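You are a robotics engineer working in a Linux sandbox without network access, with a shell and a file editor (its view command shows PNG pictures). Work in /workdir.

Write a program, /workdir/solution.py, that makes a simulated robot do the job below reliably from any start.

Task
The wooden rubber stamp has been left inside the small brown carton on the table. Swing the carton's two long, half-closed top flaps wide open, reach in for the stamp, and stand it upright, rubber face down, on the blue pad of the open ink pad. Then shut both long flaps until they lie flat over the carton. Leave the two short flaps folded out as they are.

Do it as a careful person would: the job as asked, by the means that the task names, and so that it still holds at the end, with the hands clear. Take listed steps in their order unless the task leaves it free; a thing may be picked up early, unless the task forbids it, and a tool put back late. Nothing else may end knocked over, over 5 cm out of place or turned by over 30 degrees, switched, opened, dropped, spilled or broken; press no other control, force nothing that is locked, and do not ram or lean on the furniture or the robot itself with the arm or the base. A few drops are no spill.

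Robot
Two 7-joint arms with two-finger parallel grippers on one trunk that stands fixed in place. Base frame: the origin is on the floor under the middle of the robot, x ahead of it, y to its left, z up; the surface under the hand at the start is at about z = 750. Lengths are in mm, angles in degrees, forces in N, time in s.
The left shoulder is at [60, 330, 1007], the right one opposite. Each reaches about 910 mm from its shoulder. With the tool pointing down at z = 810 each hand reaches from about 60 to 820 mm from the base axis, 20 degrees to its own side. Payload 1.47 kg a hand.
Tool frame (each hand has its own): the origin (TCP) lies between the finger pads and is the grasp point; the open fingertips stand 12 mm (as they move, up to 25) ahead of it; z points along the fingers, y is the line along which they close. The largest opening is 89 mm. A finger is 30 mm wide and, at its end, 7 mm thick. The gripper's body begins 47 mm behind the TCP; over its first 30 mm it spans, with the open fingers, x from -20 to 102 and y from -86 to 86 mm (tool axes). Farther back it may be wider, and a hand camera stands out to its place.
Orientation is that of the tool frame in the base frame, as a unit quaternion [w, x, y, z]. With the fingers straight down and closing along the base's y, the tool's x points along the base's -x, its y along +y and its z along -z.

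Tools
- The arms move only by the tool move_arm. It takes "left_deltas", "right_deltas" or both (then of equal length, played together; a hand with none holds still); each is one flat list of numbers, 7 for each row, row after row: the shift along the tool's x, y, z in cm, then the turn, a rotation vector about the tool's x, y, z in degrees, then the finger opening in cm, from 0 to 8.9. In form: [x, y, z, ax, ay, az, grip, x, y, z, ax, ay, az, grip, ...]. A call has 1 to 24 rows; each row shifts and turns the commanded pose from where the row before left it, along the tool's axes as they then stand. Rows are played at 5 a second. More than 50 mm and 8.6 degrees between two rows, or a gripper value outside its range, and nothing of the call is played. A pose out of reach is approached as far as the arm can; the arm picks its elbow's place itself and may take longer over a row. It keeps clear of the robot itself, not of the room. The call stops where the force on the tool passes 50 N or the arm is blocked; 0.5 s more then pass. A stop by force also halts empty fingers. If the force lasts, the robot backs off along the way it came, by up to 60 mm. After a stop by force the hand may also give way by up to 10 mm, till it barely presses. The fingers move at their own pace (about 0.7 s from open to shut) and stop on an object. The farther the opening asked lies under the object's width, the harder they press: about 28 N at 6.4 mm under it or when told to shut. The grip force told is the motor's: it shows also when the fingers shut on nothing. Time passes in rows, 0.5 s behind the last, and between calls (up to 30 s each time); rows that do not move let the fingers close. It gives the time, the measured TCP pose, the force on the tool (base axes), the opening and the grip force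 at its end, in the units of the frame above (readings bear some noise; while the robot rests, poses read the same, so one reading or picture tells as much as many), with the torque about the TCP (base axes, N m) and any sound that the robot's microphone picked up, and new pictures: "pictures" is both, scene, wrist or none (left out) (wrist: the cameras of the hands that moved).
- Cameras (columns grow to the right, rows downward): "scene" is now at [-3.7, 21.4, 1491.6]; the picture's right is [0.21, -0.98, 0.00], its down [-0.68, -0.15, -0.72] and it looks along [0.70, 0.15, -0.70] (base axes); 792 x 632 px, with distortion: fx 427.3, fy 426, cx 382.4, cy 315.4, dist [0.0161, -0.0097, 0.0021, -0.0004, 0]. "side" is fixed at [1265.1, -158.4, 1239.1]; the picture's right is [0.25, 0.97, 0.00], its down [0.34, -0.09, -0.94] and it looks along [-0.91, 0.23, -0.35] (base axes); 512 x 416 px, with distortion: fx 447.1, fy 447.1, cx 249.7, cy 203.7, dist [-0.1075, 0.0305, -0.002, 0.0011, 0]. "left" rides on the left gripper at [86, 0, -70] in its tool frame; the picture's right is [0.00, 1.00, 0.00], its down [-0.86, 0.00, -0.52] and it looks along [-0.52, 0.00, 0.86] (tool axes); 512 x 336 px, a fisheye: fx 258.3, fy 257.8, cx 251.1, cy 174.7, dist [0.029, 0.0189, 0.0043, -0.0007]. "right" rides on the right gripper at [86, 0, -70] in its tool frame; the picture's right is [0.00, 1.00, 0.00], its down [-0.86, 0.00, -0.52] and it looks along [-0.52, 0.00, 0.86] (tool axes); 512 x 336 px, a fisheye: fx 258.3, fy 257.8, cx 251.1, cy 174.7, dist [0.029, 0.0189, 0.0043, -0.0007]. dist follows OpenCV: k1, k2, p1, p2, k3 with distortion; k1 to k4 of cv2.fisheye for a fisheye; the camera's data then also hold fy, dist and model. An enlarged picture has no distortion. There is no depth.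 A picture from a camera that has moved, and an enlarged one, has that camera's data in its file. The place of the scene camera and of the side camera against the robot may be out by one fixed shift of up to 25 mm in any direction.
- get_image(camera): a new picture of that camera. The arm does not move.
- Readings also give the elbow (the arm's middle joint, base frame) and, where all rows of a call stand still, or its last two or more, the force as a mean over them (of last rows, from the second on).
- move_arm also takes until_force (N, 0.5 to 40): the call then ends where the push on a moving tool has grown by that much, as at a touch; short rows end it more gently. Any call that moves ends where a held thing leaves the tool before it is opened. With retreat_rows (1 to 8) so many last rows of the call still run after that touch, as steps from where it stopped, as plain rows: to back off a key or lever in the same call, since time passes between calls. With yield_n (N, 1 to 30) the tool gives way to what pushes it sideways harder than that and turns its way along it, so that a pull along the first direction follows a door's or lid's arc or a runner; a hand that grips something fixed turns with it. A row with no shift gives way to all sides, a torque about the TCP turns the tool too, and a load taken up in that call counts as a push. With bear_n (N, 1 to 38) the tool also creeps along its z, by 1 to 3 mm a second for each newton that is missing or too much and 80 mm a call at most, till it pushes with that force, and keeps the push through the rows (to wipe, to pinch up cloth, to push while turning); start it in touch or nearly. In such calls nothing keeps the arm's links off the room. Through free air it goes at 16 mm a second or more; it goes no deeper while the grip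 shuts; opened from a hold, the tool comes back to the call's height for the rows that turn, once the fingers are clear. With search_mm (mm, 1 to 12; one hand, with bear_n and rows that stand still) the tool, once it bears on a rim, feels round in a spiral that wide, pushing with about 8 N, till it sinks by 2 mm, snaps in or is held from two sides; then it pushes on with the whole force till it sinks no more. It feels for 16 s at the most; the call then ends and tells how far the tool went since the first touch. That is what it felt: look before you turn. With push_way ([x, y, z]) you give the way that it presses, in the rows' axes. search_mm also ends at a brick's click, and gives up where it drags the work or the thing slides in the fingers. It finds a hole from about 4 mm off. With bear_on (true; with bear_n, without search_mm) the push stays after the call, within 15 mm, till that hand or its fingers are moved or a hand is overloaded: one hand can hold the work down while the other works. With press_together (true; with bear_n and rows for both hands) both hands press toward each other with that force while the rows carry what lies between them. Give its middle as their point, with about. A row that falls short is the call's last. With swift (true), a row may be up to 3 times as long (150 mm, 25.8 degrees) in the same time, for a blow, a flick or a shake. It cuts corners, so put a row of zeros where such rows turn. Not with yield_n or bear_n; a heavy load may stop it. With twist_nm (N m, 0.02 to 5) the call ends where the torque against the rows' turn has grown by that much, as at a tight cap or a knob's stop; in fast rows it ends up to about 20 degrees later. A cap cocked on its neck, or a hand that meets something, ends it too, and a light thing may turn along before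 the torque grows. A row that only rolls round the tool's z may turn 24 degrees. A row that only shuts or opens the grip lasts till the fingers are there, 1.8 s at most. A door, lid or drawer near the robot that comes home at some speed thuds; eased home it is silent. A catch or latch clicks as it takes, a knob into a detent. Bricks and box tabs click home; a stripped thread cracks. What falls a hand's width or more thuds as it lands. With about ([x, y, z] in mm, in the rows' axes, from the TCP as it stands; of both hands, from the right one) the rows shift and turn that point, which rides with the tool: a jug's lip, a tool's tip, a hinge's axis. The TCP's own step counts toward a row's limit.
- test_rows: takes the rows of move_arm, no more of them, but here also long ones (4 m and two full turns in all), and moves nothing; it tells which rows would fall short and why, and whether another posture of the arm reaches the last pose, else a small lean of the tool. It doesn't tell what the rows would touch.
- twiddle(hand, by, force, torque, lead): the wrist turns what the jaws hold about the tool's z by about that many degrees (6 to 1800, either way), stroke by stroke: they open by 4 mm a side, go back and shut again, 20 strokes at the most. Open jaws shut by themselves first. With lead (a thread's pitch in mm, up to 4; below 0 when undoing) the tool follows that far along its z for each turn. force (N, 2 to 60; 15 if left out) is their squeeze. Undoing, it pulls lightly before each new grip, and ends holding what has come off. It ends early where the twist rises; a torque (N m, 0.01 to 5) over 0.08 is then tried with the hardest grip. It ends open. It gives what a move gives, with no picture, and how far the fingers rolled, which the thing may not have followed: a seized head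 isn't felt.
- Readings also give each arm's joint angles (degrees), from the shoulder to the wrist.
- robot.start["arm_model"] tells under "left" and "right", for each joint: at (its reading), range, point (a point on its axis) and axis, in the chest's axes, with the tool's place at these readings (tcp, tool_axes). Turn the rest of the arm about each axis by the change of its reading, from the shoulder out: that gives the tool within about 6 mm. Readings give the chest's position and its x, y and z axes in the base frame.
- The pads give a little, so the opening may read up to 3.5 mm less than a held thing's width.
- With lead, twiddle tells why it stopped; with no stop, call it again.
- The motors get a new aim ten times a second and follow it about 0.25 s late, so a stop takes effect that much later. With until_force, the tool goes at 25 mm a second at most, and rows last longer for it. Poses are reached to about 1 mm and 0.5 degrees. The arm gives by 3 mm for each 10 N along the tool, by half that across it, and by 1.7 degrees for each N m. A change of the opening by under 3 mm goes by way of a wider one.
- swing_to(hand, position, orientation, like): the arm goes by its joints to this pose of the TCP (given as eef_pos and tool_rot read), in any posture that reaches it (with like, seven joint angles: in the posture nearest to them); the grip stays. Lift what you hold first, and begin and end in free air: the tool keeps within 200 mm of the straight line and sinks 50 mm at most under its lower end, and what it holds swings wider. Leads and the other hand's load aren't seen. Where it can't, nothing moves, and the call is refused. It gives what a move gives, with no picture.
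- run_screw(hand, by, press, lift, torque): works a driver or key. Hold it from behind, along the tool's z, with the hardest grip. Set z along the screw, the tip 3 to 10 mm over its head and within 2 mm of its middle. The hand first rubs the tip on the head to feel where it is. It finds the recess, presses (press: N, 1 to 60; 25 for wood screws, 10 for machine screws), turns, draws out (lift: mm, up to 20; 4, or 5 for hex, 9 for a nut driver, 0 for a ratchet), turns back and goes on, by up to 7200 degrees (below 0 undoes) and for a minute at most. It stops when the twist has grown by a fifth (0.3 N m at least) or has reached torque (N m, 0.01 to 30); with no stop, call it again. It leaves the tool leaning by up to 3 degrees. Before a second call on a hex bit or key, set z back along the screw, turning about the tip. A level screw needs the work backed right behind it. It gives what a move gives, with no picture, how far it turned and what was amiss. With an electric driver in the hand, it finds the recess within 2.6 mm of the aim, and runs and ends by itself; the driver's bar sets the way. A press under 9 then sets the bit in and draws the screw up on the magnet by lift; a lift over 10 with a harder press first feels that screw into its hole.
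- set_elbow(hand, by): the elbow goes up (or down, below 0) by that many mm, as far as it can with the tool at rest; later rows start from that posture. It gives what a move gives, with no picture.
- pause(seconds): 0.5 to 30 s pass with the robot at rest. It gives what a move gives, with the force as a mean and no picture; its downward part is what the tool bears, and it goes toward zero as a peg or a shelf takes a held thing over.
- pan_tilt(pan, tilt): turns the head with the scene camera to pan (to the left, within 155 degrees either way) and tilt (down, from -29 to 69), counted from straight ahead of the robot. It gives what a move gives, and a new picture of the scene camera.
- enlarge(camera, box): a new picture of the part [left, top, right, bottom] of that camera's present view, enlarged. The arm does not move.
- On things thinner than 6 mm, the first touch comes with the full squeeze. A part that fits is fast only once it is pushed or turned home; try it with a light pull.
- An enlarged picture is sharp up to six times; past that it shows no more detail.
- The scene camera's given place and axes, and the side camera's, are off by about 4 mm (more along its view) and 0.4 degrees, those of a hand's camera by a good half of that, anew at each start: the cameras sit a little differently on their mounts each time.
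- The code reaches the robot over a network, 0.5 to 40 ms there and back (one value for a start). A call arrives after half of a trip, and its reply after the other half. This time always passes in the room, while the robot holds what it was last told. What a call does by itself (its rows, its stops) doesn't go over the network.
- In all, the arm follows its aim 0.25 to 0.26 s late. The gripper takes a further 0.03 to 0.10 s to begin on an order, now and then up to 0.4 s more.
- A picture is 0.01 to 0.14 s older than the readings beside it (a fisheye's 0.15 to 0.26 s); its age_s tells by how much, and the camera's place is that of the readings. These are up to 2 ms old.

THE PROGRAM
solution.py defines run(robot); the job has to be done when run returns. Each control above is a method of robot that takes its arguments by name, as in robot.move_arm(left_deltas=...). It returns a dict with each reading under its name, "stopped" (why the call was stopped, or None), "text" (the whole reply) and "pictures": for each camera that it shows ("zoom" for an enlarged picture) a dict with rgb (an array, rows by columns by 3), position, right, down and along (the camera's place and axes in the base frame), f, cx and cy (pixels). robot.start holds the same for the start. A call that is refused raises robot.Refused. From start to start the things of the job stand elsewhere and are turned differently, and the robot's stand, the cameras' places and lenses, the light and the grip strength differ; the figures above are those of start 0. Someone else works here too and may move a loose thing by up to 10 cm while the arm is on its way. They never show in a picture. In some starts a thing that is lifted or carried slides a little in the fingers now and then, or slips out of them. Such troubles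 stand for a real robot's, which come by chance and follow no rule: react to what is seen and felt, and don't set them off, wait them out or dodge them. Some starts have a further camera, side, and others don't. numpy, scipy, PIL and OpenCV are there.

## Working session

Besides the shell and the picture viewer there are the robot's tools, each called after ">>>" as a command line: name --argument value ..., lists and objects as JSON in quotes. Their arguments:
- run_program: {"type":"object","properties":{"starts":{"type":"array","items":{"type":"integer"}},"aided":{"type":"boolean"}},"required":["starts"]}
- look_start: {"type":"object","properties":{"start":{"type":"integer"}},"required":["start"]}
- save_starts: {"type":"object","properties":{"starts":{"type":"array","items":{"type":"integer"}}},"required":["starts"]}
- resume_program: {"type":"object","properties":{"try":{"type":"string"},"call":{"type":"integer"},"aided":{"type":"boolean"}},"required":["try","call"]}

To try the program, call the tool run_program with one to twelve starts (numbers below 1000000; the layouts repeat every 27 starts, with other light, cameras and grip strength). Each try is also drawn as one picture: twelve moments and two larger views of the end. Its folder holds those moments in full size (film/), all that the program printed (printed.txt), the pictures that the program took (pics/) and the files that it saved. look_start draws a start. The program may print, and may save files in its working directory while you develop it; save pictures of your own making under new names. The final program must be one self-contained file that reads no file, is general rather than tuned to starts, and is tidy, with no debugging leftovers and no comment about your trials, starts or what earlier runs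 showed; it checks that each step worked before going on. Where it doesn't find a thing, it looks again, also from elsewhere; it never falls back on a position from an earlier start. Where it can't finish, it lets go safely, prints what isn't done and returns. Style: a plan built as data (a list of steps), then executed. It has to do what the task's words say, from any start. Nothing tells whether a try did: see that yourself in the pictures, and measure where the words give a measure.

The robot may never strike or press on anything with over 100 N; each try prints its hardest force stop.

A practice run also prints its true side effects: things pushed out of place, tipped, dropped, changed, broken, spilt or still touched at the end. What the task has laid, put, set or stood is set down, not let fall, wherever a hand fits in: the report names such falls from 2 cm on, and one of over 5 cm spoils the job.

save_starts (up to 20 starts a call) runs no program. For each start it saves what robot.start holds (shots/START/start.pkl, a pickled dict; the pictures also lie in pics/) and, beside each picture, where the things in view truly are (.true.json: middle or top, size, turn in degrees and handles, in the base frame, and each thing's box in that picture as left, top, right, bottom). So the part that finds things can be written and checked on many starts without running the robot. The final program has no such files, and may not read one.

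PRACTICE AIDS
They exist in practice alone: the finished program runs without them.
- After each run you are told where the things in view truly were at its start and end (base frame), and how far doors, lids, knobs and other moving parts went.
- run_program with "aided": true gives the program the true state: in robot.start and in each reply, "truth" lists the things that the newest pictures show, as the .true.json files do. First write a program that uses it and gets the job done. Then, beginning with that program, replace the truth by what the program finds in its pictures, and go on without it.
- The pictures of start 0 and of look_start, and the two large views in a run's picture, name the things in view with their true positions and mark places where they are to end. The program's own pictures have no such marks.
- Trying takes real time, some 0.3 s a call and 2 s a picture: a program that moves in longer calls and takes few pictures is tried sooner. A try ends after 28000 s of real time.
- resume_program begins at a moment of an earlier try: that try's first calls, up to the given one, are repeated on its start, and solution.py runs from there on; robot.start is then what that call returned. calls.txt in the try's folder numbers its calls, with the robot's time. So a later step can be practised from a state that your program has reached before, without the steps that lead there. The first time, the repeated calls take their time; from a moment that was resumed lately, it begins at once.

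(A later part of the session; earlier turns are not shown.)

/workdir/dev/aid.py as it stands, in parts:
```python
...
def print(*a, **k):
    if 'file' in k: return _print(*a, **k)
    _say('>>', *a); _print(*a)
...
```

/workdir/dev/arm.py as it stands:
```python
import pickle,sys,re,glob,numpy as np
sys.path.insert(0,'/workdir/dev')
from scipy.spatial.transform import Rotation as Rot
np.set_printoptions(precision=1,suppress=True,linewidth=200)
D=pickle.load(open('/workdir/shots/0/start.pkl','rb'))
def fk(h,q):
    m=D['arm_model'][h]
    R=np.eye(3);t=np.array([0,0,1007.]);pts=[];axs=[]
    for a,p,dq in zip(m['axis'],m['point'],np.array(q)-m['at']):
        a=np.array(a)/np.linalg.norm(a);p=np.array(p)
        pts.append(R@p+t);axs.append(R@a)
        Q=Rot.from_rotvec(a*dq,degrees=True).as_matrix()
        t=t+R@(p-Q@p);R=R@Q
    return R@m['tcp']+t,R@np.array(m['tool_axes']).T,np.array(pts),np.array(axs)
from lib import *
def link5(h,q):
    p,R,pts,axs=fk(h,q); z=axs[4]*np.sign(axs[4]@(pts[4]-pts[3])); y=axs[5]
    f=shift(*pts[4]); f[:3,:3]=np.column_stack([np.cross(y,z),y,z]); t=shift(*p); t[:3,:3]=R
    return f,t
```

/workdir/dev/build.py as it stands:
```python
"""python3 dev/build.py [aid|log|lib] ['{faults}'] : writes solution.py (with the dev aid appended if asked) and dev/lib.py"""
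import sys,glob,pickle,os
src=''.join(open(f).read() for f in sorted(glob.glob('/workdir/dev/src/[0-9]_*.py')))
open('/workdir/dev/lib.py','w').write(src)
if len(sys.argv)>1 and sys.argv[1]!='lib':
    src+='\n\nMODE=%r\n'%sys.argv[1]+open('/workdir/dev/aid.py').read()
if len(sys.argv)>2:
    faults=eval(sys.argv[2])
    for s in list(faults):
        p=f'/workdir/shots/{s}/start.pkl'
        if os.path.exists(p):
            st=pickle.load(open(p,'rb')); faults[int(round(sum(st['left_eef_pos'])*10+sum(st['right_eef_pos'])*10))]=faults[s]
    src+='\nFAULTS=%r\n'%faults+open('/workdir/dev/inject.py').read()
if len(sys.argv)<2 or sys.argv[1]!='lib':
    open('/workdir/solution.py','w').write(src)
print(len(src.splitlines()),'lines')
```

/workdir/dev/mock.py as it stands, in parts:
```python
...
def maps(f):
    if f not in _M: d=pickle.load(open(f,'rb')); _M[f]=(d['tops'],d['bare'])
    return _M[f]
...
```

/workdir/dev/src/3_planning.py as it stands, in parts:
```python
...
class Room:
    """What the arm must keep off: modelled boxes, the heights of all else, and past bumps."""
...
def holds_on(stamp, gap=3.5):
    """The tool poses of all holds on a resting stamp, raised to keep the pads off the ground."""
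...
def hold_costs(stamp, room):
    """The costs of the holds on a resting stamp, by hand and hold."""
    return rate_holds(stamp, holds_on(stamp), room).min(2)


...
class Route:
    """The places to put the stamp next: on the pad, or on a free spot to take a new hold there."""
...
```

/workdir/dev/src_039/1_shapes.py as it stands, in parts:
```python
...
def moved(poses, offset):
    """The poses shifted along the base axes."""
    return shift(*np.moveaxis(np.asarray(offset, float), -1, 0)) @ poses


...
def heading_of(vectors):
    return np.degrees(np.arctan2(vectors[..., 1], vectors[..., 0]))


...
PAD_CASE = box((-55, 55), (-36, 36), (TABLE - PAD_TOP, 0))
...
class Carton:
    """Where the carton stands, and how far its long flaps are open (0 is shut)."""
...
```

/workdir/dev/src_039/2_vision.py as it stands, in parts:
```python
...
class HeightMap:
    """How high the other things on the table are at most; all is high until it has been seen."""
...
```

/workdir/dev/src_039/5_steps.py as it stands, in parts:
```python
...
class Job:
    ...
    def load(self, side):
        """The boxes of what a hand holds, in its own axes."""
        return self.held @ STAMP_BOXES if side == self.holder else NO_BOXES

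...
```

```bash
cd /workdir && export OMP_NUM_THREADS=1 OPENBLAS_NUM_THREADS=1 && cat > dev/t_fin.py <<'E'
import sys; sys.path.insert(0,'/workdir/dev')
from t_arm import *
import lib
M=pickle.load(open('dev/maps.pkl','rb'))
def desc(t):
    a=t[:3,2]; return 'h%d t%d%s'%(heading_of(t[:3,0]+a),np.degrees(np.arccos(-a[2])),'' if t[2,0]>=0 else 'b')
rng=np.random.default_rng(0)
for l in map(int,sys.argv[1:]):
    fs=[f for f in sorted(glob.glob('runs/*/ev.pkl')) if int(re.findall(r'start(\d+)',f)[0])%27==l and int(f[5:8])>=25]
    for f in fs[-4:]:
        d=pickle.load(open(f,'rb')); hm=HeightMap(); hm.tops,hm.bare=d['tops'],d['bare']; out=[]
        for k in range(7):
            c=Carton(*(M[l]['carton'][:3]+rng.normal(0,1,3)*(2,2.5,.5)),rng.uniform(162,168),167); pad=moved(M[l]['pad'],(*rng.normal(0,2,2),0))
            room=Room(np.concatenate([c.boxes,[pad@PAD_CASE]]),hm); r=Route(pad,[],room)
            cs=np.array([hold_costs(s,room)+b for s,b in zip(r.stands,r.blemishes)]); i,h,j=np.unravel_index(cs.argmin(),cs.shape)
            out.append('%.0f %s n%d'%(cs.min(),desc(holds_on(r.stands[i])[j]),np.isfinite(cs).sum()))
        print(l,f[5:20],' | '.join(out),flush=True)
E
python3 dev/t_fin.py 16 15 9
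```

```text
16 034_start837016 4 h0 t45b n496 | 7 h0 t45b n304 | 4 h0 t45b n360 | 4 h0 t45b n420 | 6 h0 t45b n324 | 5 h0 t45b n340 | 4 h0 t45b n490
16 035_start16/ev. 5 h0 t45b n262 | 5 h0 t45b n380 | 6 h0 t45b n268 | 4 h0 t45b n392 | 4 h0 t45b n400 | 5 h0 t45b n344 | 8 h-29 t70 n186
16 040_start982141 5 h0 t45b n284 | 6 h0 t45b n200 | 4 h0 t45b n386 | 5 h0 t45b n306 | 4 h0 t45b n316 | 4 h0 t45b n404 | 5 h0 t45b n334
16 041_start982141 6 h0 t45b n292 | 6 h0 t45b n240 | 5 h0 t45b n274 | 4 h0 t45b n478 | 7 h0 t45b n218 | 5 h0 t45b n344 | 6 h0 t45b n254
15 030_start15/ev. 3 h-95 t40 n414 | 3 h-95 t40 n454 | 3 h-95 t40 n566 | 3 h-95 t50 n354 | 3 h-95 t40 n424 | 3 h-95 t40 n460 | 3 h-85 t29 n612
15 034_start300012 3 h-95 t50 n316 | 3 h-95 t40 n384 | 3 h-95 t40 n400 | 3 h-85 t29 n598 | 3 h-95 t40 n460 | 3 h-95 t40 n532 | 3 h-95 t50 n318
15 035_start15/ev. 3 h-95 t40 n482 | 3 h-95 t50 n336 | 3 h-95 t40 n436 | 3 h-95 t40 n364 | 3 h-95 t40 n458 | 3 h-95 t40 n438 | 3 h-95 t40 n450
15 035_start42/ev. 3 h-95 t40 n500 | 3 h-95 t40 n454 | 3 h-95 t40 n484 | 3 h-95 t40 n524 | 3 h-95 t40 n502 | 3 h-95 t40 n492 | 3 h-95 t40 n494
9 026_start36/ev. 4 h-58 t70 n426 | 4 h-58 t70 n342 | 4 h-78 t50 n490 | 3 h-78 t50 n566 | 3 h-68 t59 n504 | 3 h-78 t50 n544 | 3 h-68 t59 n514
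9 030_start9/ev.p 4 h-58 t70 n316 | 4 h-58 t70 n308 | 4 h-58 t70 n352 | 4 h-58 t70 n310 | 4 h-58 t70 n374 | 4 h-58 t70 n324 | 3 h-78 t50 n608
9 032_start36/ev. 3 h-78 t50 n368 | 4 h-78 t50 n348 | 3 h-78 t50 n414 | 4 h-68 t59 n322 | 4 h-68 t59 n352 | 4 h-68 t59 n326 | 4 h-78 t50 n366
9 035_start36/ev. 3 h-78 t50 n404 | 4 h-78 t50 n342 | 3 h-78 t50 n438 | 3 h-78 t50 n490 | 5 h-78 t50 n286 | 3 h-68 t59 n372 | 3 h-78 t50 n392
```

```bash
cd /workdir && python3 dev/build.py log
```

```text
2005 lines
```

>>> run_program --starts '[982141,43,269638,36,42]' --aided true

```text
start 982141: the program ran to its end; ended at 331 s after 198 calls; force stops 0; side effects: none; picture: runs/042_start982141/film.png
truly, at the start (base frame, mm): small carton front flap middle [650.0, -149.0, 911.0], turned to 42.0 degrees (shut 0.0, open 170.0); small carton back flap middle [650.0, -31.0, 911.0], turned to 42.0 degrees (shut 0.0, open 170.0); rubber stamp middle [650.0, -90.0, 790.0], turned -90.0 degrees; ink pad top [585.0, 77.0, 764.0], turned -19.0 degrees; small carton left flap middle [485.0, -90.0, 880.0], turned to 170.0 degrees (shut 0.0, open 170.0); wire nippers middle [420.0, 235.0, 754.0], turned -94.0 degrees; blue nipper grip middle [454.0, 230.0, 754.0], turned to 22.0 degrees (shut 22.0, open 0.0); top blue notebook cover middle [456.0, 463.0, 912.0], turned to -0.0 degrees (shut 0.0, open 178.0); notebook middle [453.0, 457.0, 903.0], turned -87.0 degrees; notebook middle [456.0, 461.0, 909.0], turned -86.0 degrees; notebook middle [448.0, 455.0, 896.0], turned -86.0 degrees; notebook middle [451.0, 450.0, 890.0], turned -86.0 degrees; notebook middle [451.0, 448.0, 883.0], turned -85.0 degrees; notebook middle [452.0, 445.0, 877.0], turned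 -85.0 degrees; notebook middle [453.0, 444.0, 870.0], turned -86.0 degrees; notebook middle [451.0, 440.0, 864.0], turned -86.0 degrees
truly, at the end (base frame, mm): small carton front flap middle [651.0, -136.0, 882.0], turned to -0.0 degrees (shut 0.0, open 170.0); small carton back flap middle [651.0, -44.0, 882.0], turned to -0.0 degrees (shut 0.0, open 170.0); rubber stamp middle [583.0, 77.0, 800.0], turned 171.0 degrees; ink pad top [585.0, 77.0, 764.0], turned -19.0 degrees; small carton left flap middle [486.0, -90.0, 880.0], turned to 170.0 degrees (shut 0.0, open 170.0); ink pad middle [597.0, 111.0, 758.0], turned -19.0 degrees; blue nipper grip middle [454.0, 230.0, 754.0], turned to 22.0 degrees (shut 22.0, open 0.0); small carton middle [651.0, -90.0, 815.0], turned 0.0 degrees; wire nippers middle [420.0, 235.0, 754.0], turned -94.0 degrees; small carton right flap middle [815.0, -90.0, 880.0], turned to 170.0 degrees (shut 0.0, open 170.0); wire offcut middle [384.0, 282.0, 754.0], turned -30.0 degrees; wire offcut middle [388.0, 295.0, 754.0], turned -80.0 degrees; wire offcut middle [396.0, 309.0, 754.0], turned -15.0 degrees; wire nippers middle [707.0, -355.0, 754.0], turned 180.0 degrees; notebook middle [451.0, 450.0, 890.0], turned -86.0 degrees; wire offcut middle [408.0, 327.0, 754.0], turned 10.0 degrees
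truly, parts that move: small carton front flap turns from 0 (shut) to 170 (open) degrees: 42 at the start, -0 to 166 on the way, -0 at the end; small carton back flap turns from 0 (shut) to 170 (open) degrees: 42 at the start, -0 to 165.3 on the way, -0 at the end; small carton left flap turns from 0 (shut) to 170 (open) degrees: 170 at the start, 170 to 170 on the way, 170 at the end; blue nipper grip turns from 22 (shut) to 0 (open) degrees: 22 at the start, 22 to 22 on the way, 22 at the end; top blue notebook cover turns from 0 (shut) to 178 (open) degrees: -0 at the start, -0 to -0 on the way, -0 at the end; small carton right flap turns from 0 (shut) to 170 (open) degrees: 170 at the start, 170 to 170 on the way, 170 at the end; red nipper grip turns from 22 (shut) to 0 (open) degrees: 22 at the start, 22 to 22 on the way, 22 at the end; top pink notebook cover turns from 0 (shut) to 178 (open) degrees: -0 at the start, -0 to -0 on the way, -0 at the end
Done.

start 43: the program ran to its end; ended at 279 s after 179 calls; force stops 0; side effects: none; picture: runs/042_start43/film.png
truly, at the start (base frame, mm): small carton front flap middle [650.0, -149.0, 911.0], turned to 42.0 degrees (shut 0.0, open 170.0); small carton back flap middle [650.0, -31.0, 911.0], turned to 42.0 degrees (shut 0.0, open 170.0); rubber stamp middle [650.0, -90.0, 790.0], turned -90.0 degrees; ink pad top [585.0, 77.0, 764.0], turned -19.0 degrees; small carton left flap middle [485.0, -90.0, 880.0], turned to 170.0 degrees (shut 0.0, open 170.0); wire nippers middle [420.0, 235.0, 754.0], turned -94.0 degrees; blue nipper grip middle [454.0, 230.0, 754.0], turned to 22.0 degrees (shut 22.0, open 0.0); ink pad middle [597.0, 111.0, 758.0], turned -19.0 degrees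; notebook middle [451.0, 450.0, 890.0], turned -86.0 degrees; notebook middle [453.0, 457.0, 903.0], turned -87.0 degrees; notebook middle [448.0, 455.0, 896.0], turned -86.0 degrees; notebook middle [456.0, 461.0, 909.0], turned -86.0 degrees; top blue notebook cover middle [456.0, 463.0, 912.0], turned to -0.0 degrees (shut 0.0, open 178.0); notebook middle [451.0, 448.0, 883.0], turned -85.0 degrees; notebook middle [452.0, 445.0, 877.0], turned -85.0 degrees; notebook middle [451.0, 440.0, 864.0], turned -86.0 degrees
truly, at the end (base frame, mm): small carton front flap middle [650.0, -135.0, 882.0], turned to -0.0 degrees (shut 0.0, open 170.0); small carton back flap middle [650.0, -43.0, 882.0], turned to -0.0 degrees (shut 0.0, open 170.0); rubber stamp middle [584.0, 77.0, 800.0], turned 171.0 degrees; ink pad top [585.0, 76.0, 764.0], turned -19.0 degrees; small carton left flap middle [485.0, -89.0, 880.0], turned to 170.0 degrees (shut 0.0, open 170.0); ink pad middle [597.0, 110.0, 758.0], turned -19.0 degrees; small carton middle [650.0, -89.0, 815.0], turned 0.0 degrees; blue nipper grip middle [454.0, 230.0, 754.0], turned to 22.0 degrees (shut 22.0, open 0.0); wire nippers middle [420.0, 235.0, 754.0], turned -94.0 degrees; small carton right flap middle [815.0, -90.0, 880.0], turned to 170.0 degrees (shut 0.0, open 170.0); wire nippers middle [707.0, -355.0, 754.0], turned 180.0 degrees; notebook middle [451.0, 450.0, 890.0], turned -86.0 degrees; notebook middle [452.0, 445.0, 877.0], turned -85.0 degrees; notebook middle [453.0, 457.0, 903.0], turned -87.0 degrees; notebook middle [456.0, 461.0, 909.0], turned -86.0 degrees; notebook middle [451.0, 448.0, 883.0], turned -85.0 degrees
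truly, parts that move: small carton front flap turns from 0 (shut) to 170 (open) degrees: 42 at the start, -0 to 165.9 on the way, -0 at the end; small carton back flap turns from 0 (shut) to 170 (open) degrees: 42 at the start, -0 to 166.1 on the way, -0 at the end; small carton left flap turns from 0 (shut) to 170 (open) degrees: 170 at the start, 170 to 170 on the way, 170 at the end; blue nipper grip turns from 22 (shut) to 0 (open) degrees: 22 at the start, 22 to 22 on the way, 22 at the end; top blue notebook cover turns from 0 (shut) to 178 (open) degrees: -0 at the start, -0 to -0 on the way, -0 at the end; small carton right flap turns from 0 (shut) to 170 (open) degrees: 170 at the start, 170 to 170 on the way, 170 at the end; red nipper grip turns from 22 (shut) to 0 (open) degrees: 22 at the start, 22 to 22 on the way, 22 at the end; top pink notebook cover turns from 0 (shut) to 178 (open) degrees: -0 at the start, -0 to -0 on the way, -0 at the end
stand the stamp on the ink pad: the hand fell short of its aim
Done.

start 269638: the program ran to its end; ended at 293 s after 183 calls; force stops 0; side effects: none; picture: runs/042_start269638/film.png
truly, at the start (base frame, mm): small carton front flap middle [650.0, -149.0, 911.0], turned to 42.0 degrees (shut 0.0, open 170.0); small carton back flap middle [650.0, -31.0, 911.0], turned to 42.0 degrees (shut 0.0, open 170.0); rubber stamp middle [650.0, -90.0, 790.0], turned -90.0 degrees; ink pad top [585.0, 77.0, 764.0], turned -19.0 degrees; small carton left flap middle [485.0, -90.0, 880.0], turned to 170.0 degrees (shut 0.0, open 170.0); wire nippers middle [420.0, 235.0, 754.0], turned -94.0 degrees; blue nipper grip middle [454.0, 230.0, 754.0], turned to 22.0 degrees (shut 22.0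, open 0.0); ink pad middle [597.0, 111.0, 758.0], turned -19.0 degrees; notebook middle [453.0, 457.0, 903.0], turned -87.0 degrees; notebook middle [451.0, 450.0, 890.0], turned -86.0 degrees; notebook middle [448.0, 455.0, 896.0], turned -86.0 degrees; notebook middle [456.0, 461.0, 909.0], turned -86.0 degrees; top blue notebook cover middle [456.0, 463.0, 912.0], turned to -0.0 degrees (shut 0.0, open 178.0); notebook middle [451.0, 448.0, 883.0], turned -85.0 degrees; small carton middle [650.0, -90.0, 815.0], turned 0.0 degrees; notebook middle [452.0, 445.0, 877.0], turned -85.0 degrees
truly, at the end (base frame, mm): small carton front flap middle [651.0, -137.0, 882.0], turned to -0.0 degrees (shut 0.0, open 170.0); small carton back flap middle [651.0, -45.0, 882.0], turned to -0.0 degrees (shut 0.0, open 170.0); rubber stamp middle [586.0, 74.0, 800.0], turned 163.0 degrees; ink pad top [586.0, 76.0, 764.0], turned -19.0 degrees; small carton left flap middle [486.0, -92.0, 880.0], turned to 170.0 degrees (shut 0.0, open 170.0); ink pad middle [597.0, 110.0, 758.0], turned -19.0 degrees; small carton middle [651.0, -91.0, 815.0], turned 0.0 degrees; blue nipper grip middle [454.0, 230.0, 754.0], turned to 22.0 degrees (shut 22.0, open 0.0); wire nippers middle [420.0, 235.0, 754.0], turned -94.0 degrees; small carton right flap middle [816.0, -91.0, 880.0], turned to 170.0 degrees (shut 0.0, open 170.0); wire nippers middle [707.0, -355.0, 754.0], turned 180.0 degrees; red nipper grip middle [704.0, -389.0, 754.0], turned to 22.0 degrees (shut 22.0, open 0.0); notebook middle [451.0, 450.0, 890.0], turned -86.0 degrees; notebook middle [452.0, 445.0, 877.0], turned -85.0 degrees; notebook middle [453.0, 457.0, 903.0], turned -87.0 degrees; notebook middle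 [451.0, 448.0, 883.0], turned -85.0 degrees
truly, parts that move: small carton front flap turns from 0 (shut) to 170 (open) degrees: 42 at the start, -0 to 167.3 on the way, -0 at the end; small carton back flap turns from 0 (shut) to 170 (open) degrees: 42 at the start, -0 to 166.1 on the way, -0 at the end; small carton left flap turns from 0 (shut) to 170 (open) degrees: 170 at the start, 170 to 170 on the way, 170 at the end; blue nipper grip turns from 22 (shut) to 0 (open) degrees: 22 at the start, 22 to 22 on the way, 22 at the end; top blue notebook cover turns from 0 (shut) to 178 (open) degrees: -0 at the start, -0 to -0 on the way, -0 at the end; small carton right flap turns from 0 (shut) to 170 (open) degrees: 170 at the start, 170 to 170 on the way, 170 at the end; red nipper grip turns from 22 (shut) to 0 (open) degrees: 22 at the start, 22 to 22 on the way, 22 at the end; top pink notebook cover turns from 0 (shut) to 178 (open) degrees: -0 at the start, -0 to -0 on the way, -0 at the end
stand the stamp on the ink pad: the left forearm has no room there
Done.

start 36: the program ran to its end; ended at 642 s after 326 calls; force stops 0; side effects: stamp tipped; picture: runs/042_start36/film.png
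truly, at the start (base frame, mm): small carton front flap middle [600.0, -99.0, 911.0], turned to 42.0 degrees (shut 0.0, open 170.0); small carton back flap middle [600.0, 19.0, 911.0], turned to 42.0 degrees (shut 0.0, open 170.0); rubber stamp middle [600.0, -40.0, 790.0], turned -90.0 degrees; ink pad top [742.0, 135.0, 764.0], turned 62.0 degrees; small carton left flap middle [435.0, -40.0, 880.0], turned to 170.0 degrees (shut 0.0, open 170.0); wire nippers middle [370.0, 285.0, 754.0], turned -94.0 degrees; blue nipper grip middle [404.0, 280.0, 754.0], turned to 22.0 degrees (shut 22.0, open 0.0); small carton middle [600.0, -40.0, 815.0], turned 0.0 degrees; wire offcut middle [334.0, 332.0, 754.0], turned -30.0 degrees; wire offcut middle [338.0, 345.0, 754.0], turned -80.0 degrees; wire offcut middle [330.0, 360.0, 754.0], turned 30.0 degrees; wire nippers middle [657.0, -305.0, 754.0], turned 180.0 degrees; notebook middle [401.0, 500.0, 890.0], turned -86.0 degrees; notebook middle [403.0, 507.0, 903.0], turned -87.0 degrees; notebook middle [406.0, 511.0, 909.0], turned -86.0 degrees; notebook middle [398.0, 505.0, 896.0], turned -86.0 degrees
truly, at the end (base frame, mm): small carton front flap middle [599.0, -117.0, 922.0], turned to 70.1 degrees (shut 0.0, open 170.0); small carton back flap middle [600.0, 35.0, 921.0], turned to 67.3 degrees (shut 0.0, open 170.0); rubber stamp middle [514.0, 478.0, 772.0], turned -138.0 degrees; ink pad top [742.0, 135.0, 764.0], turned 62.0 degrees; small carton right flap middle [764.0, -40.0, 880.0], turned to 170.0 degrees (shut 0.0, open 170.0); small carton left flap middle [435.0, -39.0, 880.0], turned to 170.0 degrees (shut 0.0, open 170.0); ink pad middle [710.0, 152.0, 758.0], turned 62.0 degrees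; small carton middle [599.0, -40.0, 815.0], turned 0.0 degrees; wire nippers middle [657.0, -305.0, 754.0], turned 180.0 degrees; red nipper grip middle [654.0, -339.0, 754.0], turned to 22.0 degrees (shut 22.0, open 0.0); duster middle [768.0, 403.0, 754.0]; top pink notebook cover middle [675.0, -439.0, 783.0], turned to -0.0 degrees (shut 0.0, open 178.0); notebook middle [665.0, -441.0, 780.0], turned -90.0 degrees; notebook middle [666.0, -443.0, 773.0], turned -89.0 degrees; notebook middle [666.0, -442.0, 766.0], turned -90.0 degrees; scrap tub middle [1040.0, 100.0, 779.0], turned -90.0 degrees
truly, parts that move: small carton front flap turns from 0 (shut) to 170 (open) degrees: 42 at the start, 42 to 165.7 on the way, 70.1 at the end; small carton back flap turns from 0 (shut) to 170 (open) degrees: 42 at the start, 41.9 to 165.8 on the way, 67.3 at the end; small carton left flap turns from 0 (shut) to 170 (open) degrees: 170 at the start, 170 to 170 on the way, 170 at the end; blue nipper grip turns from 22 (shut) to 0 (open) degrees: 22 at the start, 22 to 22 on the way, 22 at the end; top blue notebook cover turns from 0 (shut) to 178 (open) degrees: -0 at the start, -0 to -0 on the way, -0 at the end; small carton right flap turns from 0 (shut) to 170 (open) degrees: 170 at the start, 170 to 170 on the way, 170 at the end; red nipper grip turns from 22 (shut) to 0 (open) degrees: 22 at the start, 22 to 22 on the way, 22 at the end; top pink notebook cover turns from 0 (shut) to 178 (open) degrees: -0 at the start, -0 to -0 on the way, -0 at the end
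stand the stamp on the ink pad: stopped in row 2 (left hand): the held thing left the tool; the commanded pose is now the measured one
stand the stamp on the ink pad: the ink pad isn't seen where it was
stand the stamp on the ink pad: stopped in row 11 (left hand): the held thing left the tool; the commanded pose is now the measured one
stand the stamp on the ink pad: stopped in row 1 (left hand): the held thing left the tool; the commanded pose is now the measured one
stand the stamp on the ink pad: stopped in row 5 (left hand): the force on the tool changed by as much as was asked; the commanded pose now lies on the row's line, as far along as the tool got
stand the stamp on the ink pad: stopped in row 5 (left hand): the force on the tool changed by as much as was asked; the commanded pose now lies on the row's line, as far along as the tool got
stand the stamp on the ink pad: stopped in row 5 (left hand): the force on the tool changed by as much as was asked; the commanded pose now lies on the row's line, as far along as the tool got
stand the stamp on the ink pad: stopped in row 5 (left hand): the force on the tool changed by as much as was asked; the commanded pose now lies on the row's line, as far along as the tool got
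stand the stamp on the ink pad: stopped in row 5 (left hand): the force on the tool changed by as much as was asked; the commanded pose now lies on the row's line, as far along as the tool got
stand the stamp on the ink pad: stopped in row 5 (left hand): the force on the tool changed by as much as was asked; the commanded pose now lies on the row's line, as far along as the tool got
Not done: stand the stamp on the ink pad; shut both long flaps; leave the stamp standing on the ink pad.

start 42: the program ran to its end; ended at 482 s after 319 calls; force stops 0; side effects: none; picture: runs/042_start42/film.png
truly, at the start (base frame, mm): small carton front flap middle [650.0, -149.0, 911.0], turned to 42.0 degrees (shut 0.0, open 170.0); small carton back flap middle [650.0, -31.0, 911.0], turned to 42.0 degrees (shut 0.0, open 170.0); rubber stamp middle [650.0, -90.0, 790.0], turned -90.0 degrees; ink pad top [633.0, 96.0, 764.0], turned -85.0 degrees; small carton left flap middle [485.0, -90.0, 880.0], turned to 170.0 degrees (shut 0.0, open 170.0); top blue notebook cover middle [456.0, 463.0, 912.0], turned to -0.0 degrees (shut 0.0, open 178.0); notebook middle [456.0, 461.0, 909.0], turned -86.0 degrees; notebook middle [453.0, 457.0, 903.0], turned -87.0 degrees; notebook middle [448.0, 455.0, 896.0], turned -86.0 degrees; notebook middle [451.0, 450.0, 890.0], turned -86.0 degrees; wire nippers middle [420.0, 235.0, 754.0], turned -94.0 degrees; notebook middle [451.0, 448.0, 883.0], turned -85.0 degrees; notebook middle [452.0, 445.0, 877.0], turned -85.0 degrees; notebook middle [453.0, 444.0, 870.0], turned -86.0 degrees; blue nipper grip middle [454.0, 230.0, 754.0], turned to 22.0 degrees (shut 22.0, open 0.0); notebook middle [451.0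, 440.0, 864.0], turned -86.0 degrees
truly, at the end (base frame, mm): small carton front flap middle [650.0, -136.0, 882.0], turned to -0.0 degrees (shut 0.0, open 170.0); small carton back flap middle [650.0, -44.0, 882.0], turned to -0.0 degrees (shut 0.0, open 170.0); rubber stamp middle [631.0, 100.0, 800.0], turned 88.0 degrees; ink pad top [633.0, 96.0, 764.0], turned -85.0 degrees; small carton left flap middle [485.0, -89.0, 880.0], turned to 170.0 degrees (shut 0.0, open 170.0); ink pad middle [669.0, 100.0, 758.0], turned -85.0 degrees; small carton middle [650.0, -90.0, 815.0], turned 0.0 degrees; small carton right flap middle [815.0, -90.0, 880.0], turned to 170.0 degrees (shut 0.0, open 170.0); blue nipper grip middle [454.0, 230.0, 754.0], turned to 22.0 degrees (shut 22.0, open 0.0); wire nippers middle [420.0, 235.0, 754.0], turned -94.0 degrees; wire nippers middle [707.0, -355.0, 754.0], turned 180.0 degrees; notebook middle [456.0, 461.0, 909.0], turned -86.0 degrees; notebook middle [451.0, 450.0, 890.0], turned -86.0 degrees; notebook middle [453.0, 457.0, 903.0], turned -87.0 degrees; top blue notebook cover middle [456.0, 463.0, 912.0], turned to -0.0 degrees (shut 0.0, open 178.0); notebook middle [452.0, 445.0, 877.0], turned -85.0 degrees
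truly, parts that move: small carton front flap turns from 0 (shut) to 170 (open) degrees: 42 at the start, -0 to 166.4 on the way, -0 at the end; small carton back flap turns from 0 (shut) to 170 (open) degrees: 42 at the start, -0 to 165.9 on the way, -0 at the end; small carton left flap turns from 0 (shut) to 170 (open) degrees: 170 at the start, 170 to 170 on the way, 170 at the end; top blue notebook cover turns from 0 (shut) to 178 (open) degrees: -0 at the start, -0 to -0 on the way, -0 at the end; blue nipper grip turns from 22 (shut) to 0 (open) degrees: 22 at the start, 22 to 22 on the way, 22 at the end; small carton right flap turns from 0 (shut) to 170 (open) degrees: 170 at the start, 170 to 170 on the way, 170 at the end; red nipper grip turns from 22 (shut) to 0 (open) degrees: 22 at the start, 22 to 22 on the way, 22 at the end; top pink notebook cover turns from 0 (shut) to 178 (open) degrees: -0 at the start, -0 to -0 on the way, -0 at the end
stand the stamp on the ink pad: stopped in row 12 (left hand): the held thing left the tool; the commanded pose is now the measured one
stand the stamp on the ink pad: the right arm can't reach there
stand the stamp on the ink pad: the right arm can't reach there
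stand the stamp on the ink pad: the right arm can't reach there
stand the stamp on the ink pad: the right arm can't reach there
stand the stamp on the ink pad: the right arm can't reach there
stand the stamp on the ink pad: the right arm can't reach there
stand the stamp on the ink pad: stopped (right hand): the held thing left the tool; the commanded pose is now the measured one
Done.
```

```bash
cd /workdir && python3 dev/build.py >/dev/null; export OMP_NUM_THREADS=1 OPENBLAS_NUM_THREADS=1; python3 dev/t_arm.py '042*' | head -9; f(){ awk '/== stand/,/== shut/' runs/$1/log.txt | sed -E 's/ +/ /g; s/knob.*//; s/ g[0-9]+ F[0-9.]+//; s/; the c.*//; s/the force on the tool changed by as much as was asked/touch/; s/stand the stamp on the ink pad//' | cut -c1-125; }; f 042_start36 | grep -v -E "track_stamp|fit_carton" | sed -n 8,135p | awk '!(/ r \[/)'
```

```text
253
45 042_start269638 16 102 1 [588  82 824] h-108 t62 [-19, 49, 32, 93, 41, 65, -128] blue
47 042_start269638 16 67 1 [649 -91 814] h0 t30 [37, 47, 2, 83, -39, 32, 68] carton
49 042_start36 9 95 1 [553 281 802] h-110 t49 [-32, 55, 35, 79, 5, 90, 40] purple
50 042_start42 15 251 -1 [618 101 825] h-34 t55 [63, 45, -23, 93, -72, 30, -70] carton
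51 042_start43 16 68 1 [646 -89 815] h0 t29 [36, 46, 3, 84, -40, 32, 68] carton
51 042_start982141 16 68 1 [643 -89 814] h0 t29 [36, 46, 3, 84, -40, 32, 69] carton
56 042_start42 15 80 1 [589 221 812] h-73 t15 [-21, 24, 30, 120, 2, 31, -71] blue
69 042_start269638 16 98 1 [621 185 916] h-108 t60 [-25, 45, 29, 81, 36, 83, -121] purple
 68 104s move_ l [596 -40 816] h0 t15 w48.1 J [ 28 38 11 94 -25 39 54] e1206 
 69 105s move_ l [596 -40 816] h0 t15 w31.0 J [ 28 38 11 94 -25 39 54] e1206 
 70 107s move_ l [597 -40 967] h0 t15 w31.0 J [ 27 28 14 84 -19 58 47] e1241 
 72 110s move_ l [558 271 981] h-45 t15 w7.5 J [ -4 -2 7 120 14 51 -50] e1302 heard: thud
 73 111s move_ l [559 271 967] h-45 t15 w0.0 J [ -4 -1 7 122 14 49 -51] e1298 stopped in row 2 (left hand): the held thing le
>> : stopped in row 2 (left hand): the held thing left the tool
 75 113s move_ l [561 270 960] h-30 t19 w0.0 J [ -4 -4 8 128 14 39 -36] e1304 
 76 114s move_ l [561 270 960] h-30 t19 w88.9 J [ -4 -4 8 128 14 39 -36] e1302 
 find_stamp 11 err [-2.8 1.9 -1. ] [-0.5 0.3 0. ] q0.37 1.8s
 fit_pad 12 err [-2.4 0.9 0. ] [0. 0. 0.] 0.2s
 79 134s move_ l [536 326 946] h33 t32 w88.9 J [-20 -9 27 138 -38 35 66] e1304 
 80 137s move_ l [511 381 933] h92 t44 w88.9 J [-19 9 33 120 -49 77 130] e1288 
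 81 138s move_ l [511 381 932] h92 t44 w48.0 J [-19 9 33 120 -49 77 130] e1288 
 83 144s move_ l [510 380 828] h93 t44 w48.4 J [-17 22 32 122 -58 71 144] e1262 
 85 147s move_ l [515 378 780] h93 t44 w48.4 J [-15 30 29 120 -63 70 149] e1239 
 86 148s move_ l [515 378 780] h92 t44 w30.3 J [-15 30 29 120 -63 69 149] e1240 
 87 150s move_ l [510 382 933] h93 t44 w30.7 J [-20 9 34 120 -48 76 130] e1289 
 89 153s move_ l [530 330 948] h77 t9 w30.7 J [-30 9 33 109 -8 72 75] e1291 
 90 155s move_ l [550 279 964] h-37 t44 w30.7 J [-34 39 39 78 10 101 48] e1212 
 91 160s move_ l [551 280 860] h-28 t44 w30.7 J [-34 45 37 85 6 89 44] e1182 
 fit_held_stamp 15 err [ 27.3 27.5 -13. ] [46.5 -2.2 3.1] 0.6s
 93 163s move_ l [552 281 824] h-111 t49 w30.7 J [-32 53 36 79 5 92 41] e1151 
 94 165s move_ l [553 282 802] h-110 t49 w30.7 J [-32 55 35 79 4 90 40] e1136 stopped in row 10 (left hand): touch; the 
 95 167s move_ l [553 281 802] h-110 t49 w52.6 J [-32 55 35 79 5 90 40] e1138 
 96 169s move_ l [550 278 965] h-26 t44 w52.6 J [-34 38 38 78 11 101 48] e1215 
 98 172s move_ l [542 271 968] h0 t19 w52.6 J [-38 -12 44 133 11 38 0] e1301 
 99 174s move_ l [542 271 968] h0 t19 w88.7 J [-38 -12 44 133 11 38 0] e1301 
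 find_stamp 16 err [-2.8 -0.4 -1. ] [ 0.5 0.4 -0. ] q0.47 1.7s
 fit_pad 17 err None 0.2s
 102 178s move_ l [741 131 952] h0 t19 w88.7 J [ -9 42 41 74 -39 57 37] e1199 
 fit_pad 18 err [-1.7 -1.1 0. ] [0. 0. 0.1] 0.1s
 105 196s move_ l [646 206 943] h-70 t33 w88.7 J [-56 53 78 99 -24 55 -45] e1176 
 106 198s set_e l [646 207 943] h-70 t32 w88.7 J [-20 24 25 98 27 56 -78] e1254 
 107 201s move_ l [552 282 932] h-137 t44 w88.7 J [ -29 40 32 77 10 100 -135] e1201 
 108 202s move_ l [552 282 932] h-137 t44 w48.4 J [ -29 40 32 77 10 100 -135] e1201 
 110 207s move_ l [551 282 827] h-137 t44 w48.4 J [ -28 47 30 83 7 89 -140] e1172 
 112 210s move_ l [554 284 781] h-137 t44 w48.4 J [ -27 52 29 82 6 85 -141] e1151 
 113 212s move_ l [554 284 781] h-137 t44 w30.7 J [ -27 52 29 82 6 85 -141] e1151 
 114 214s move_ l [552 282 933] h-137 t44 w30.7 J [ -30 40 33 78 10 100 -135] e1203 
 test: left hand would fall short: row 2, 3, 4, 5, 6, 7 (row 2: joint 7 at its end (1 is at the shoulder); short by 15.0 mm a
 116 217s move_ l [ 241 183 1142] h-137 t44 w30.7 J [ -37 -34 26 120 39 130 -143] e1274 
 117 222s swing l [ 245 178 1145] h119 t44 w30.7 J [ 17 -31 -10 123 32 113 61] e1284 
 119 225s move_ l [551 280 963] h138 t45 w30.7 J [ 4 36 -18 74 34 111 32] e1214 
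 120 230s move_ l [550 281 860] h135 t45 w30.7 J [ 6 42 -19 82 35 100 26] e1194 
 fit_held_stamp 21 err [0.2 0.8 0.9] [-0.7 -0.2 -0.1] 0.6s
 122 232s move_ l [548 280 830] h48 t36 w30.7 J [ 11 38 -20 91 33 87 25] e1208 
 123 234s move_ l [550 279 814] h48 t37 w30.7 J [ 11 39 -20 91 33 86 24] e1200 stopped in row 7 (left hand): touch
 124 236s move_ l [550 279 814] h48 t37 w52.0 J [ 11 39 -20 91 33 86 24] e1202 
 125 238s move_ l [551 281 965] h133 t44 w52.0 J [ 4 36 -18 74 34 112 33] e1219 
 127 242s move_ l [543 270 968] h0 t19 w52.0 J [ 22 -9 -13 133 -8 37 13] e1302 
 128 243s move_ l [543 271 968] h0 t19 w88.7 J [ 22 -9 -13 133 -8 37 13] e1302 
 find_stamp 22 err [-1.2 0.5 0. ] [0. 0. 0.5] q0.34 1.6s
 131 246s move_ l [541 271 969] h0 t19 w88.7 J [ 21 -9 -13 133 -8 38 13] e1304 
 find_stamp 23 err [-0.9 0.1 0. ] [0. 0. 0.1] q0.38 1.9s
 fit_pad 24 err None 0.1s
 134 250s move_ l [738 132 953] h0 t19 w88.7 J [ 26 35 -11 77 1 50 17] e1215 
 fit_pad 25 err [-2.3 -1.8 0. ] [ 0. 0. -0.4] 0.1s
 137 269s move_ l [543 268 962] h-14 t30 w88.7 J [ 15 31 -8 76 0 104 -8] e1234 
 138 270s move_ l [543 268 962] h-14 t30 w48.4 J [ 15 31 -8 76 0 104 -8] e1232 
 140 275s move_ l [542 268 855] h-14 t29 w48.4 J [15 35 -8 87 0 88 -8] e1216 
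 142 278s move_ l [543 268 812] h-16 t30 w48.4 J [14 39 -7 88 1 84 -8] e1203 
 143 280s move_ l [543 268 812] h-16 t30 w30.8 J [14 39 -7 88 1 84 -8] e1203 
 144 282s move_ l [541 267 962] h-14 t29 w30.8 J [ 14 30 -7 77 0 103 -8] e1236 
 146 285s move_ l [639 258 940] h37 t30 w30.8 J [ 4 49 -11 50 26 106 35] e1159 
 147 287s move_ l [734 246 920] h89 t30 w30.8 J [ 7 47 -18 62 44 78 75] e1174 
 148 293s move_ l [738 187 852] h89 t30 w30.8 J [ 12 51 -15 66 46 69 75] e1153 
 fit_held_stamp 28 err [-2. 0.3 0.5] [-2.1 -0.2 -0.9] 0.6s
 fit_pad 29 err None 0.2s
 150 296s move_ l [735 247 920] h91 t30 w30.8 J [ 6 47 -16 61 43 79 76] e1167 
>> : the ink pad isn't seen where it was
 152 298s move_ l [738 189 966] h33 t12 w30.8 J [ 17 45 -16 55 23 77 47] e1176 
 153 301s move_ l [738 131 965] h0 t19 w30.8 J [ 31 36 -18 75 6 52 15] e1214 
 154 302s move_ l [740 132 952] h0 t19 w30.8 J [ 30 36 -18 77 6 50 14] e1211 
 fit_pad 30 err None 0.2s
 157 305s move_ l [618 201 972] h-30 t55 w30.8 J [ -10 2 25 127 109 13 -119] e1297 
 fit_pad 31 err None 0.1s
 160 308s move_ l [ 504 301 1095] h0 t31 w30.8 J [-37 -36 34 134 29 48 -18] e1270 
 161 309s set_e l [ 504 301 1095] h0 t31 w30.8 J [-23 -32 23 135 18 44 -10] e1280 
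 167 314s move_ l [741 135 952] h0 t19 w30.8 J [ -6 40 35 75 -34 56 35] e1200 
 fit_pad 32 err None 0.1s
 170 317s move_ l [622 202 972] h-30 t56 w30.8 J [-63 21 66 138 -38 -18 5] e1275 
 fit_pad 33 err None 0.1s
 173 319s move_ l [ 564 161 1094] h0 t30 w30.8 J [-105 16 133 117 -34 50 43] e1296 
 179 323s move_ l [742 134 968] h0 t19 w30.8 J [-134 -42 137 73 27 56 3] e1195 
 180 324s move_ l [741 136 953] h0 t19 w30.8 J [-135 -42 139 76 27 53 4] e1196 
 fit_pad 34 err None 0.2s
 183 328s move_ l [697 211 998] h-59 t43 w30.8 J [-147 -24 141 97 65 59 -95] e1258 
 fit_pad 35 err None 0.1s
 188 334s move_ l [ 565 482 1096] h0 t30 w0.3 J [-153 17 137 120 -4 42 -15] e1299 stopped in row 11 (left hand): the held thi
>> : stopped in row 11 (left hand): the held thing left the tool
 189 335s move_ l [ 565 482 1096] h0 t30 w0.3 J [-153 17 137 120 -4 42 -15] e1299 stopped in row 1 (left hand): the held thin
>> : stopped in row 1 (left hand): the held thing left the tool
 190 337s move_ l [ 497 300 1109] h0 t30 w0.3 J [-141 35 154 133 -28 50 25] e1272 
 191 341s swing l [ 498 300 1108] h0 t30 w0.3 J [ 10 -31 -4 134 -7 46 9] e1284 
 193 344s move_ l [527 483 956] h0 t31 w0.3 J [ 16 -13 -36 142 9 19 -29] e1301 
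 194 345s move_ l [527 483 955] h0 t31 w88.7 J [ 16 -13 -36 142 9 19 -29] e1301 
 find_stamp 36 err [-3.3 -0.4 1.1] [ 0.1 0.7 -4.5] q0.48 1.7s
 fit_pad 37 err None 0.1s
 197 351s move_ l [739 132 953] h0 t19 w88.7 J [ 30 36 -17 77 5 50 15] e1216 
 fit_pad 38 err [-1.4 -1.4 0. ] [0. 0. 0.1] 0.1s
 199 354s move_ l [739 132 953] h0 t19 w0.0 J [ 30 36 -17 77 5 50 15] e1216 
 201 358s move_ l [570 205 930] h-74 t55 w0.0 J [ -15 10 11 124 67 58 -124] e1287 
 202 359s move_ l [569 206 916] h-74 t55 w0.0 J [ -15 12 11 124 68 57 -126] e1282 
 208 368s move_ l [585 149 875] h-74 t54 w0.0 J [ -10 19 15 122 75 48 -129] e1266 
 209 376s move_ l [585 45 970] h-74 t55 w0.0 J [ -2 12 20 117 72 43 -110] e1284 
 210 377s move_ l [ 570 100 1011] h-74 t55 w0.0 J [ -7 3 17 120 68 52 -108] e1296 
 212 380s move_ l [ 523 115 1096] h-2 t32 w0.0 J [-26 -25 45 125 22 41 12] e1290 
 213 382s move_ l [ 523 115 1096] h-2 t32 w88.8 J [-26 -25 45 125 22 41 12] e1290 
 220 391s move_ l [504 510 963] h0 t19 w88.8 J [-35 -9 10 133 16 39 -36] e1305 
 find_stamp 41 err [-2.5 -0.8 1.1] [ 0.4 0.7 -4.4] q0.45 1.7s
 fit_pad 42 err None 0.1s
 223 396s move_ l [702 133 948] h0 t30 w88.8 J [ -3 25 25 100 -38 32 46] e1253 
 fit_pad 43 err [-1.6 -1. 0. ] [ 0. 0. -0.4] 0.1s
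 225 406s move_ l [702 133 948] h0 t30 w0.0 J [ -3 25 25 100 -38 32 46] e1253 
 227 410s move_ l [507 498 982] h62 t39 w0.0 J [-14 13 11 103 -37 86 37] e1283 
 228 416s move_ l [508 501 848] h62 t40 w0.0 J [-16 24 12 111 -43 72 49] e1253 
 229 418s move_ l [508 500 835] h62 t40 w0.0 J [-16 25 12 111 -43 71 50] e1251 stopped in row 6 (left hand): touch
 230 419s move_ l [510 487 835] h62 t40 w0.0 J [-15 25 12 111 -43 72 51] e1250 
 MOVED rubber stamp [510.0, 514.0, 772.0] [512.0, 501.0, 772.0] -140.0 111 since 229
 231 421s move_ l [512 476 835] h62 t40 w0.0 J [-14 26 12 110 -42 73 52] e1247 
 MOVED rubber stamp [512.0, 501.0, 772.0] [513.0, 490.0, 772.0] -141.0 111 since 230
```

```bash
cd /workdir; ls; ls dev; wc -l dev/src/*.py solution.py; md5sum solution.py; ls runs | tail -20
```

```text
dev
pics
runs
shots
solution.py
start0
aid.py
arm.py
armrows.pkl
build.py
cand0.pkl
cand1.pkl
col.py
digest.py
e1.py
e10.py
e11.py
e2.py
e3.py
e4.py
e5.py
e6.py
e7.py
e8.py
e9.py
ed.py
explib.py
final_starts.txt
findset
geo.py
inject.py
kin.py
lg.sh
lib.py
lib_old.py
m0.png
m1.png
m2.png
maps.pkl
mkfind.py
mkset.py
mock.py
mont.py
rep.py
replay.py
sheet.py
src
src_025
src_029
src_030
src_033
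src_036
src_039
summ.py
t.png
t2.png
t_144.py
t_arm.py
t_arm2.py
t_arm3.py
t_arm4.py
t_c.py
t_cand.py
t_cand2.py
t_carry.py
t_carve.py
t_col.py
t_dbg.py
t_dim.py
t_disc.py
t_drag.py
t_ev.py
t_ev2.py
t_feas.py
t_feas2.py
t_fin.py
t_find.py
t_find2.py
t_find3.py
t_fit.py
t_flap.py
t_gone.py
t_h2.py
t_held.py
t_lie.py
t_lie2.py
t_map.py
t_map2.py
t_maps.py
t_mem.py
t_miss.py
t_neg.py
t_one.py
t_pad.py
t_padmove.py
t_plan.py
t_prof.py
t_prof2.py
t_prop.py
t_prop2.py
t_prop3.py
t_prop4.py
t_prop5.py
t_prop6.py
t_push.py
t_q.py
t_rad.py
t_routes.py
t_routes2.py
t_scan.py
t_scan2.py
t_show.py
t_stack.py
t_start.py
t_sum.py
t_track.py
t_track2.py
t_var.py
t_var2.py
tile.py
   293 dev/src/1_shapes.py
   544 dev/src/2_vision.py
   350 dev/src/3_planning.py
   215 dev/src/4_robot.py
   504 dev/src/5_steps.py
  1906 solution.py
  3812 total
a362e49f7b47b6e0158255ce62a2b292  solution.py
038_start131558
038_start17770
038_start272612
038_start419771
038_start523188
038_start582281
038_start793045
039_start117984
039_start3421
039_start470311
039_start492134
039_start662165
039_start982141
040_start982141
041_start982141
042_start269638
042_start36
042_start42
042_start43
042_start982141
```

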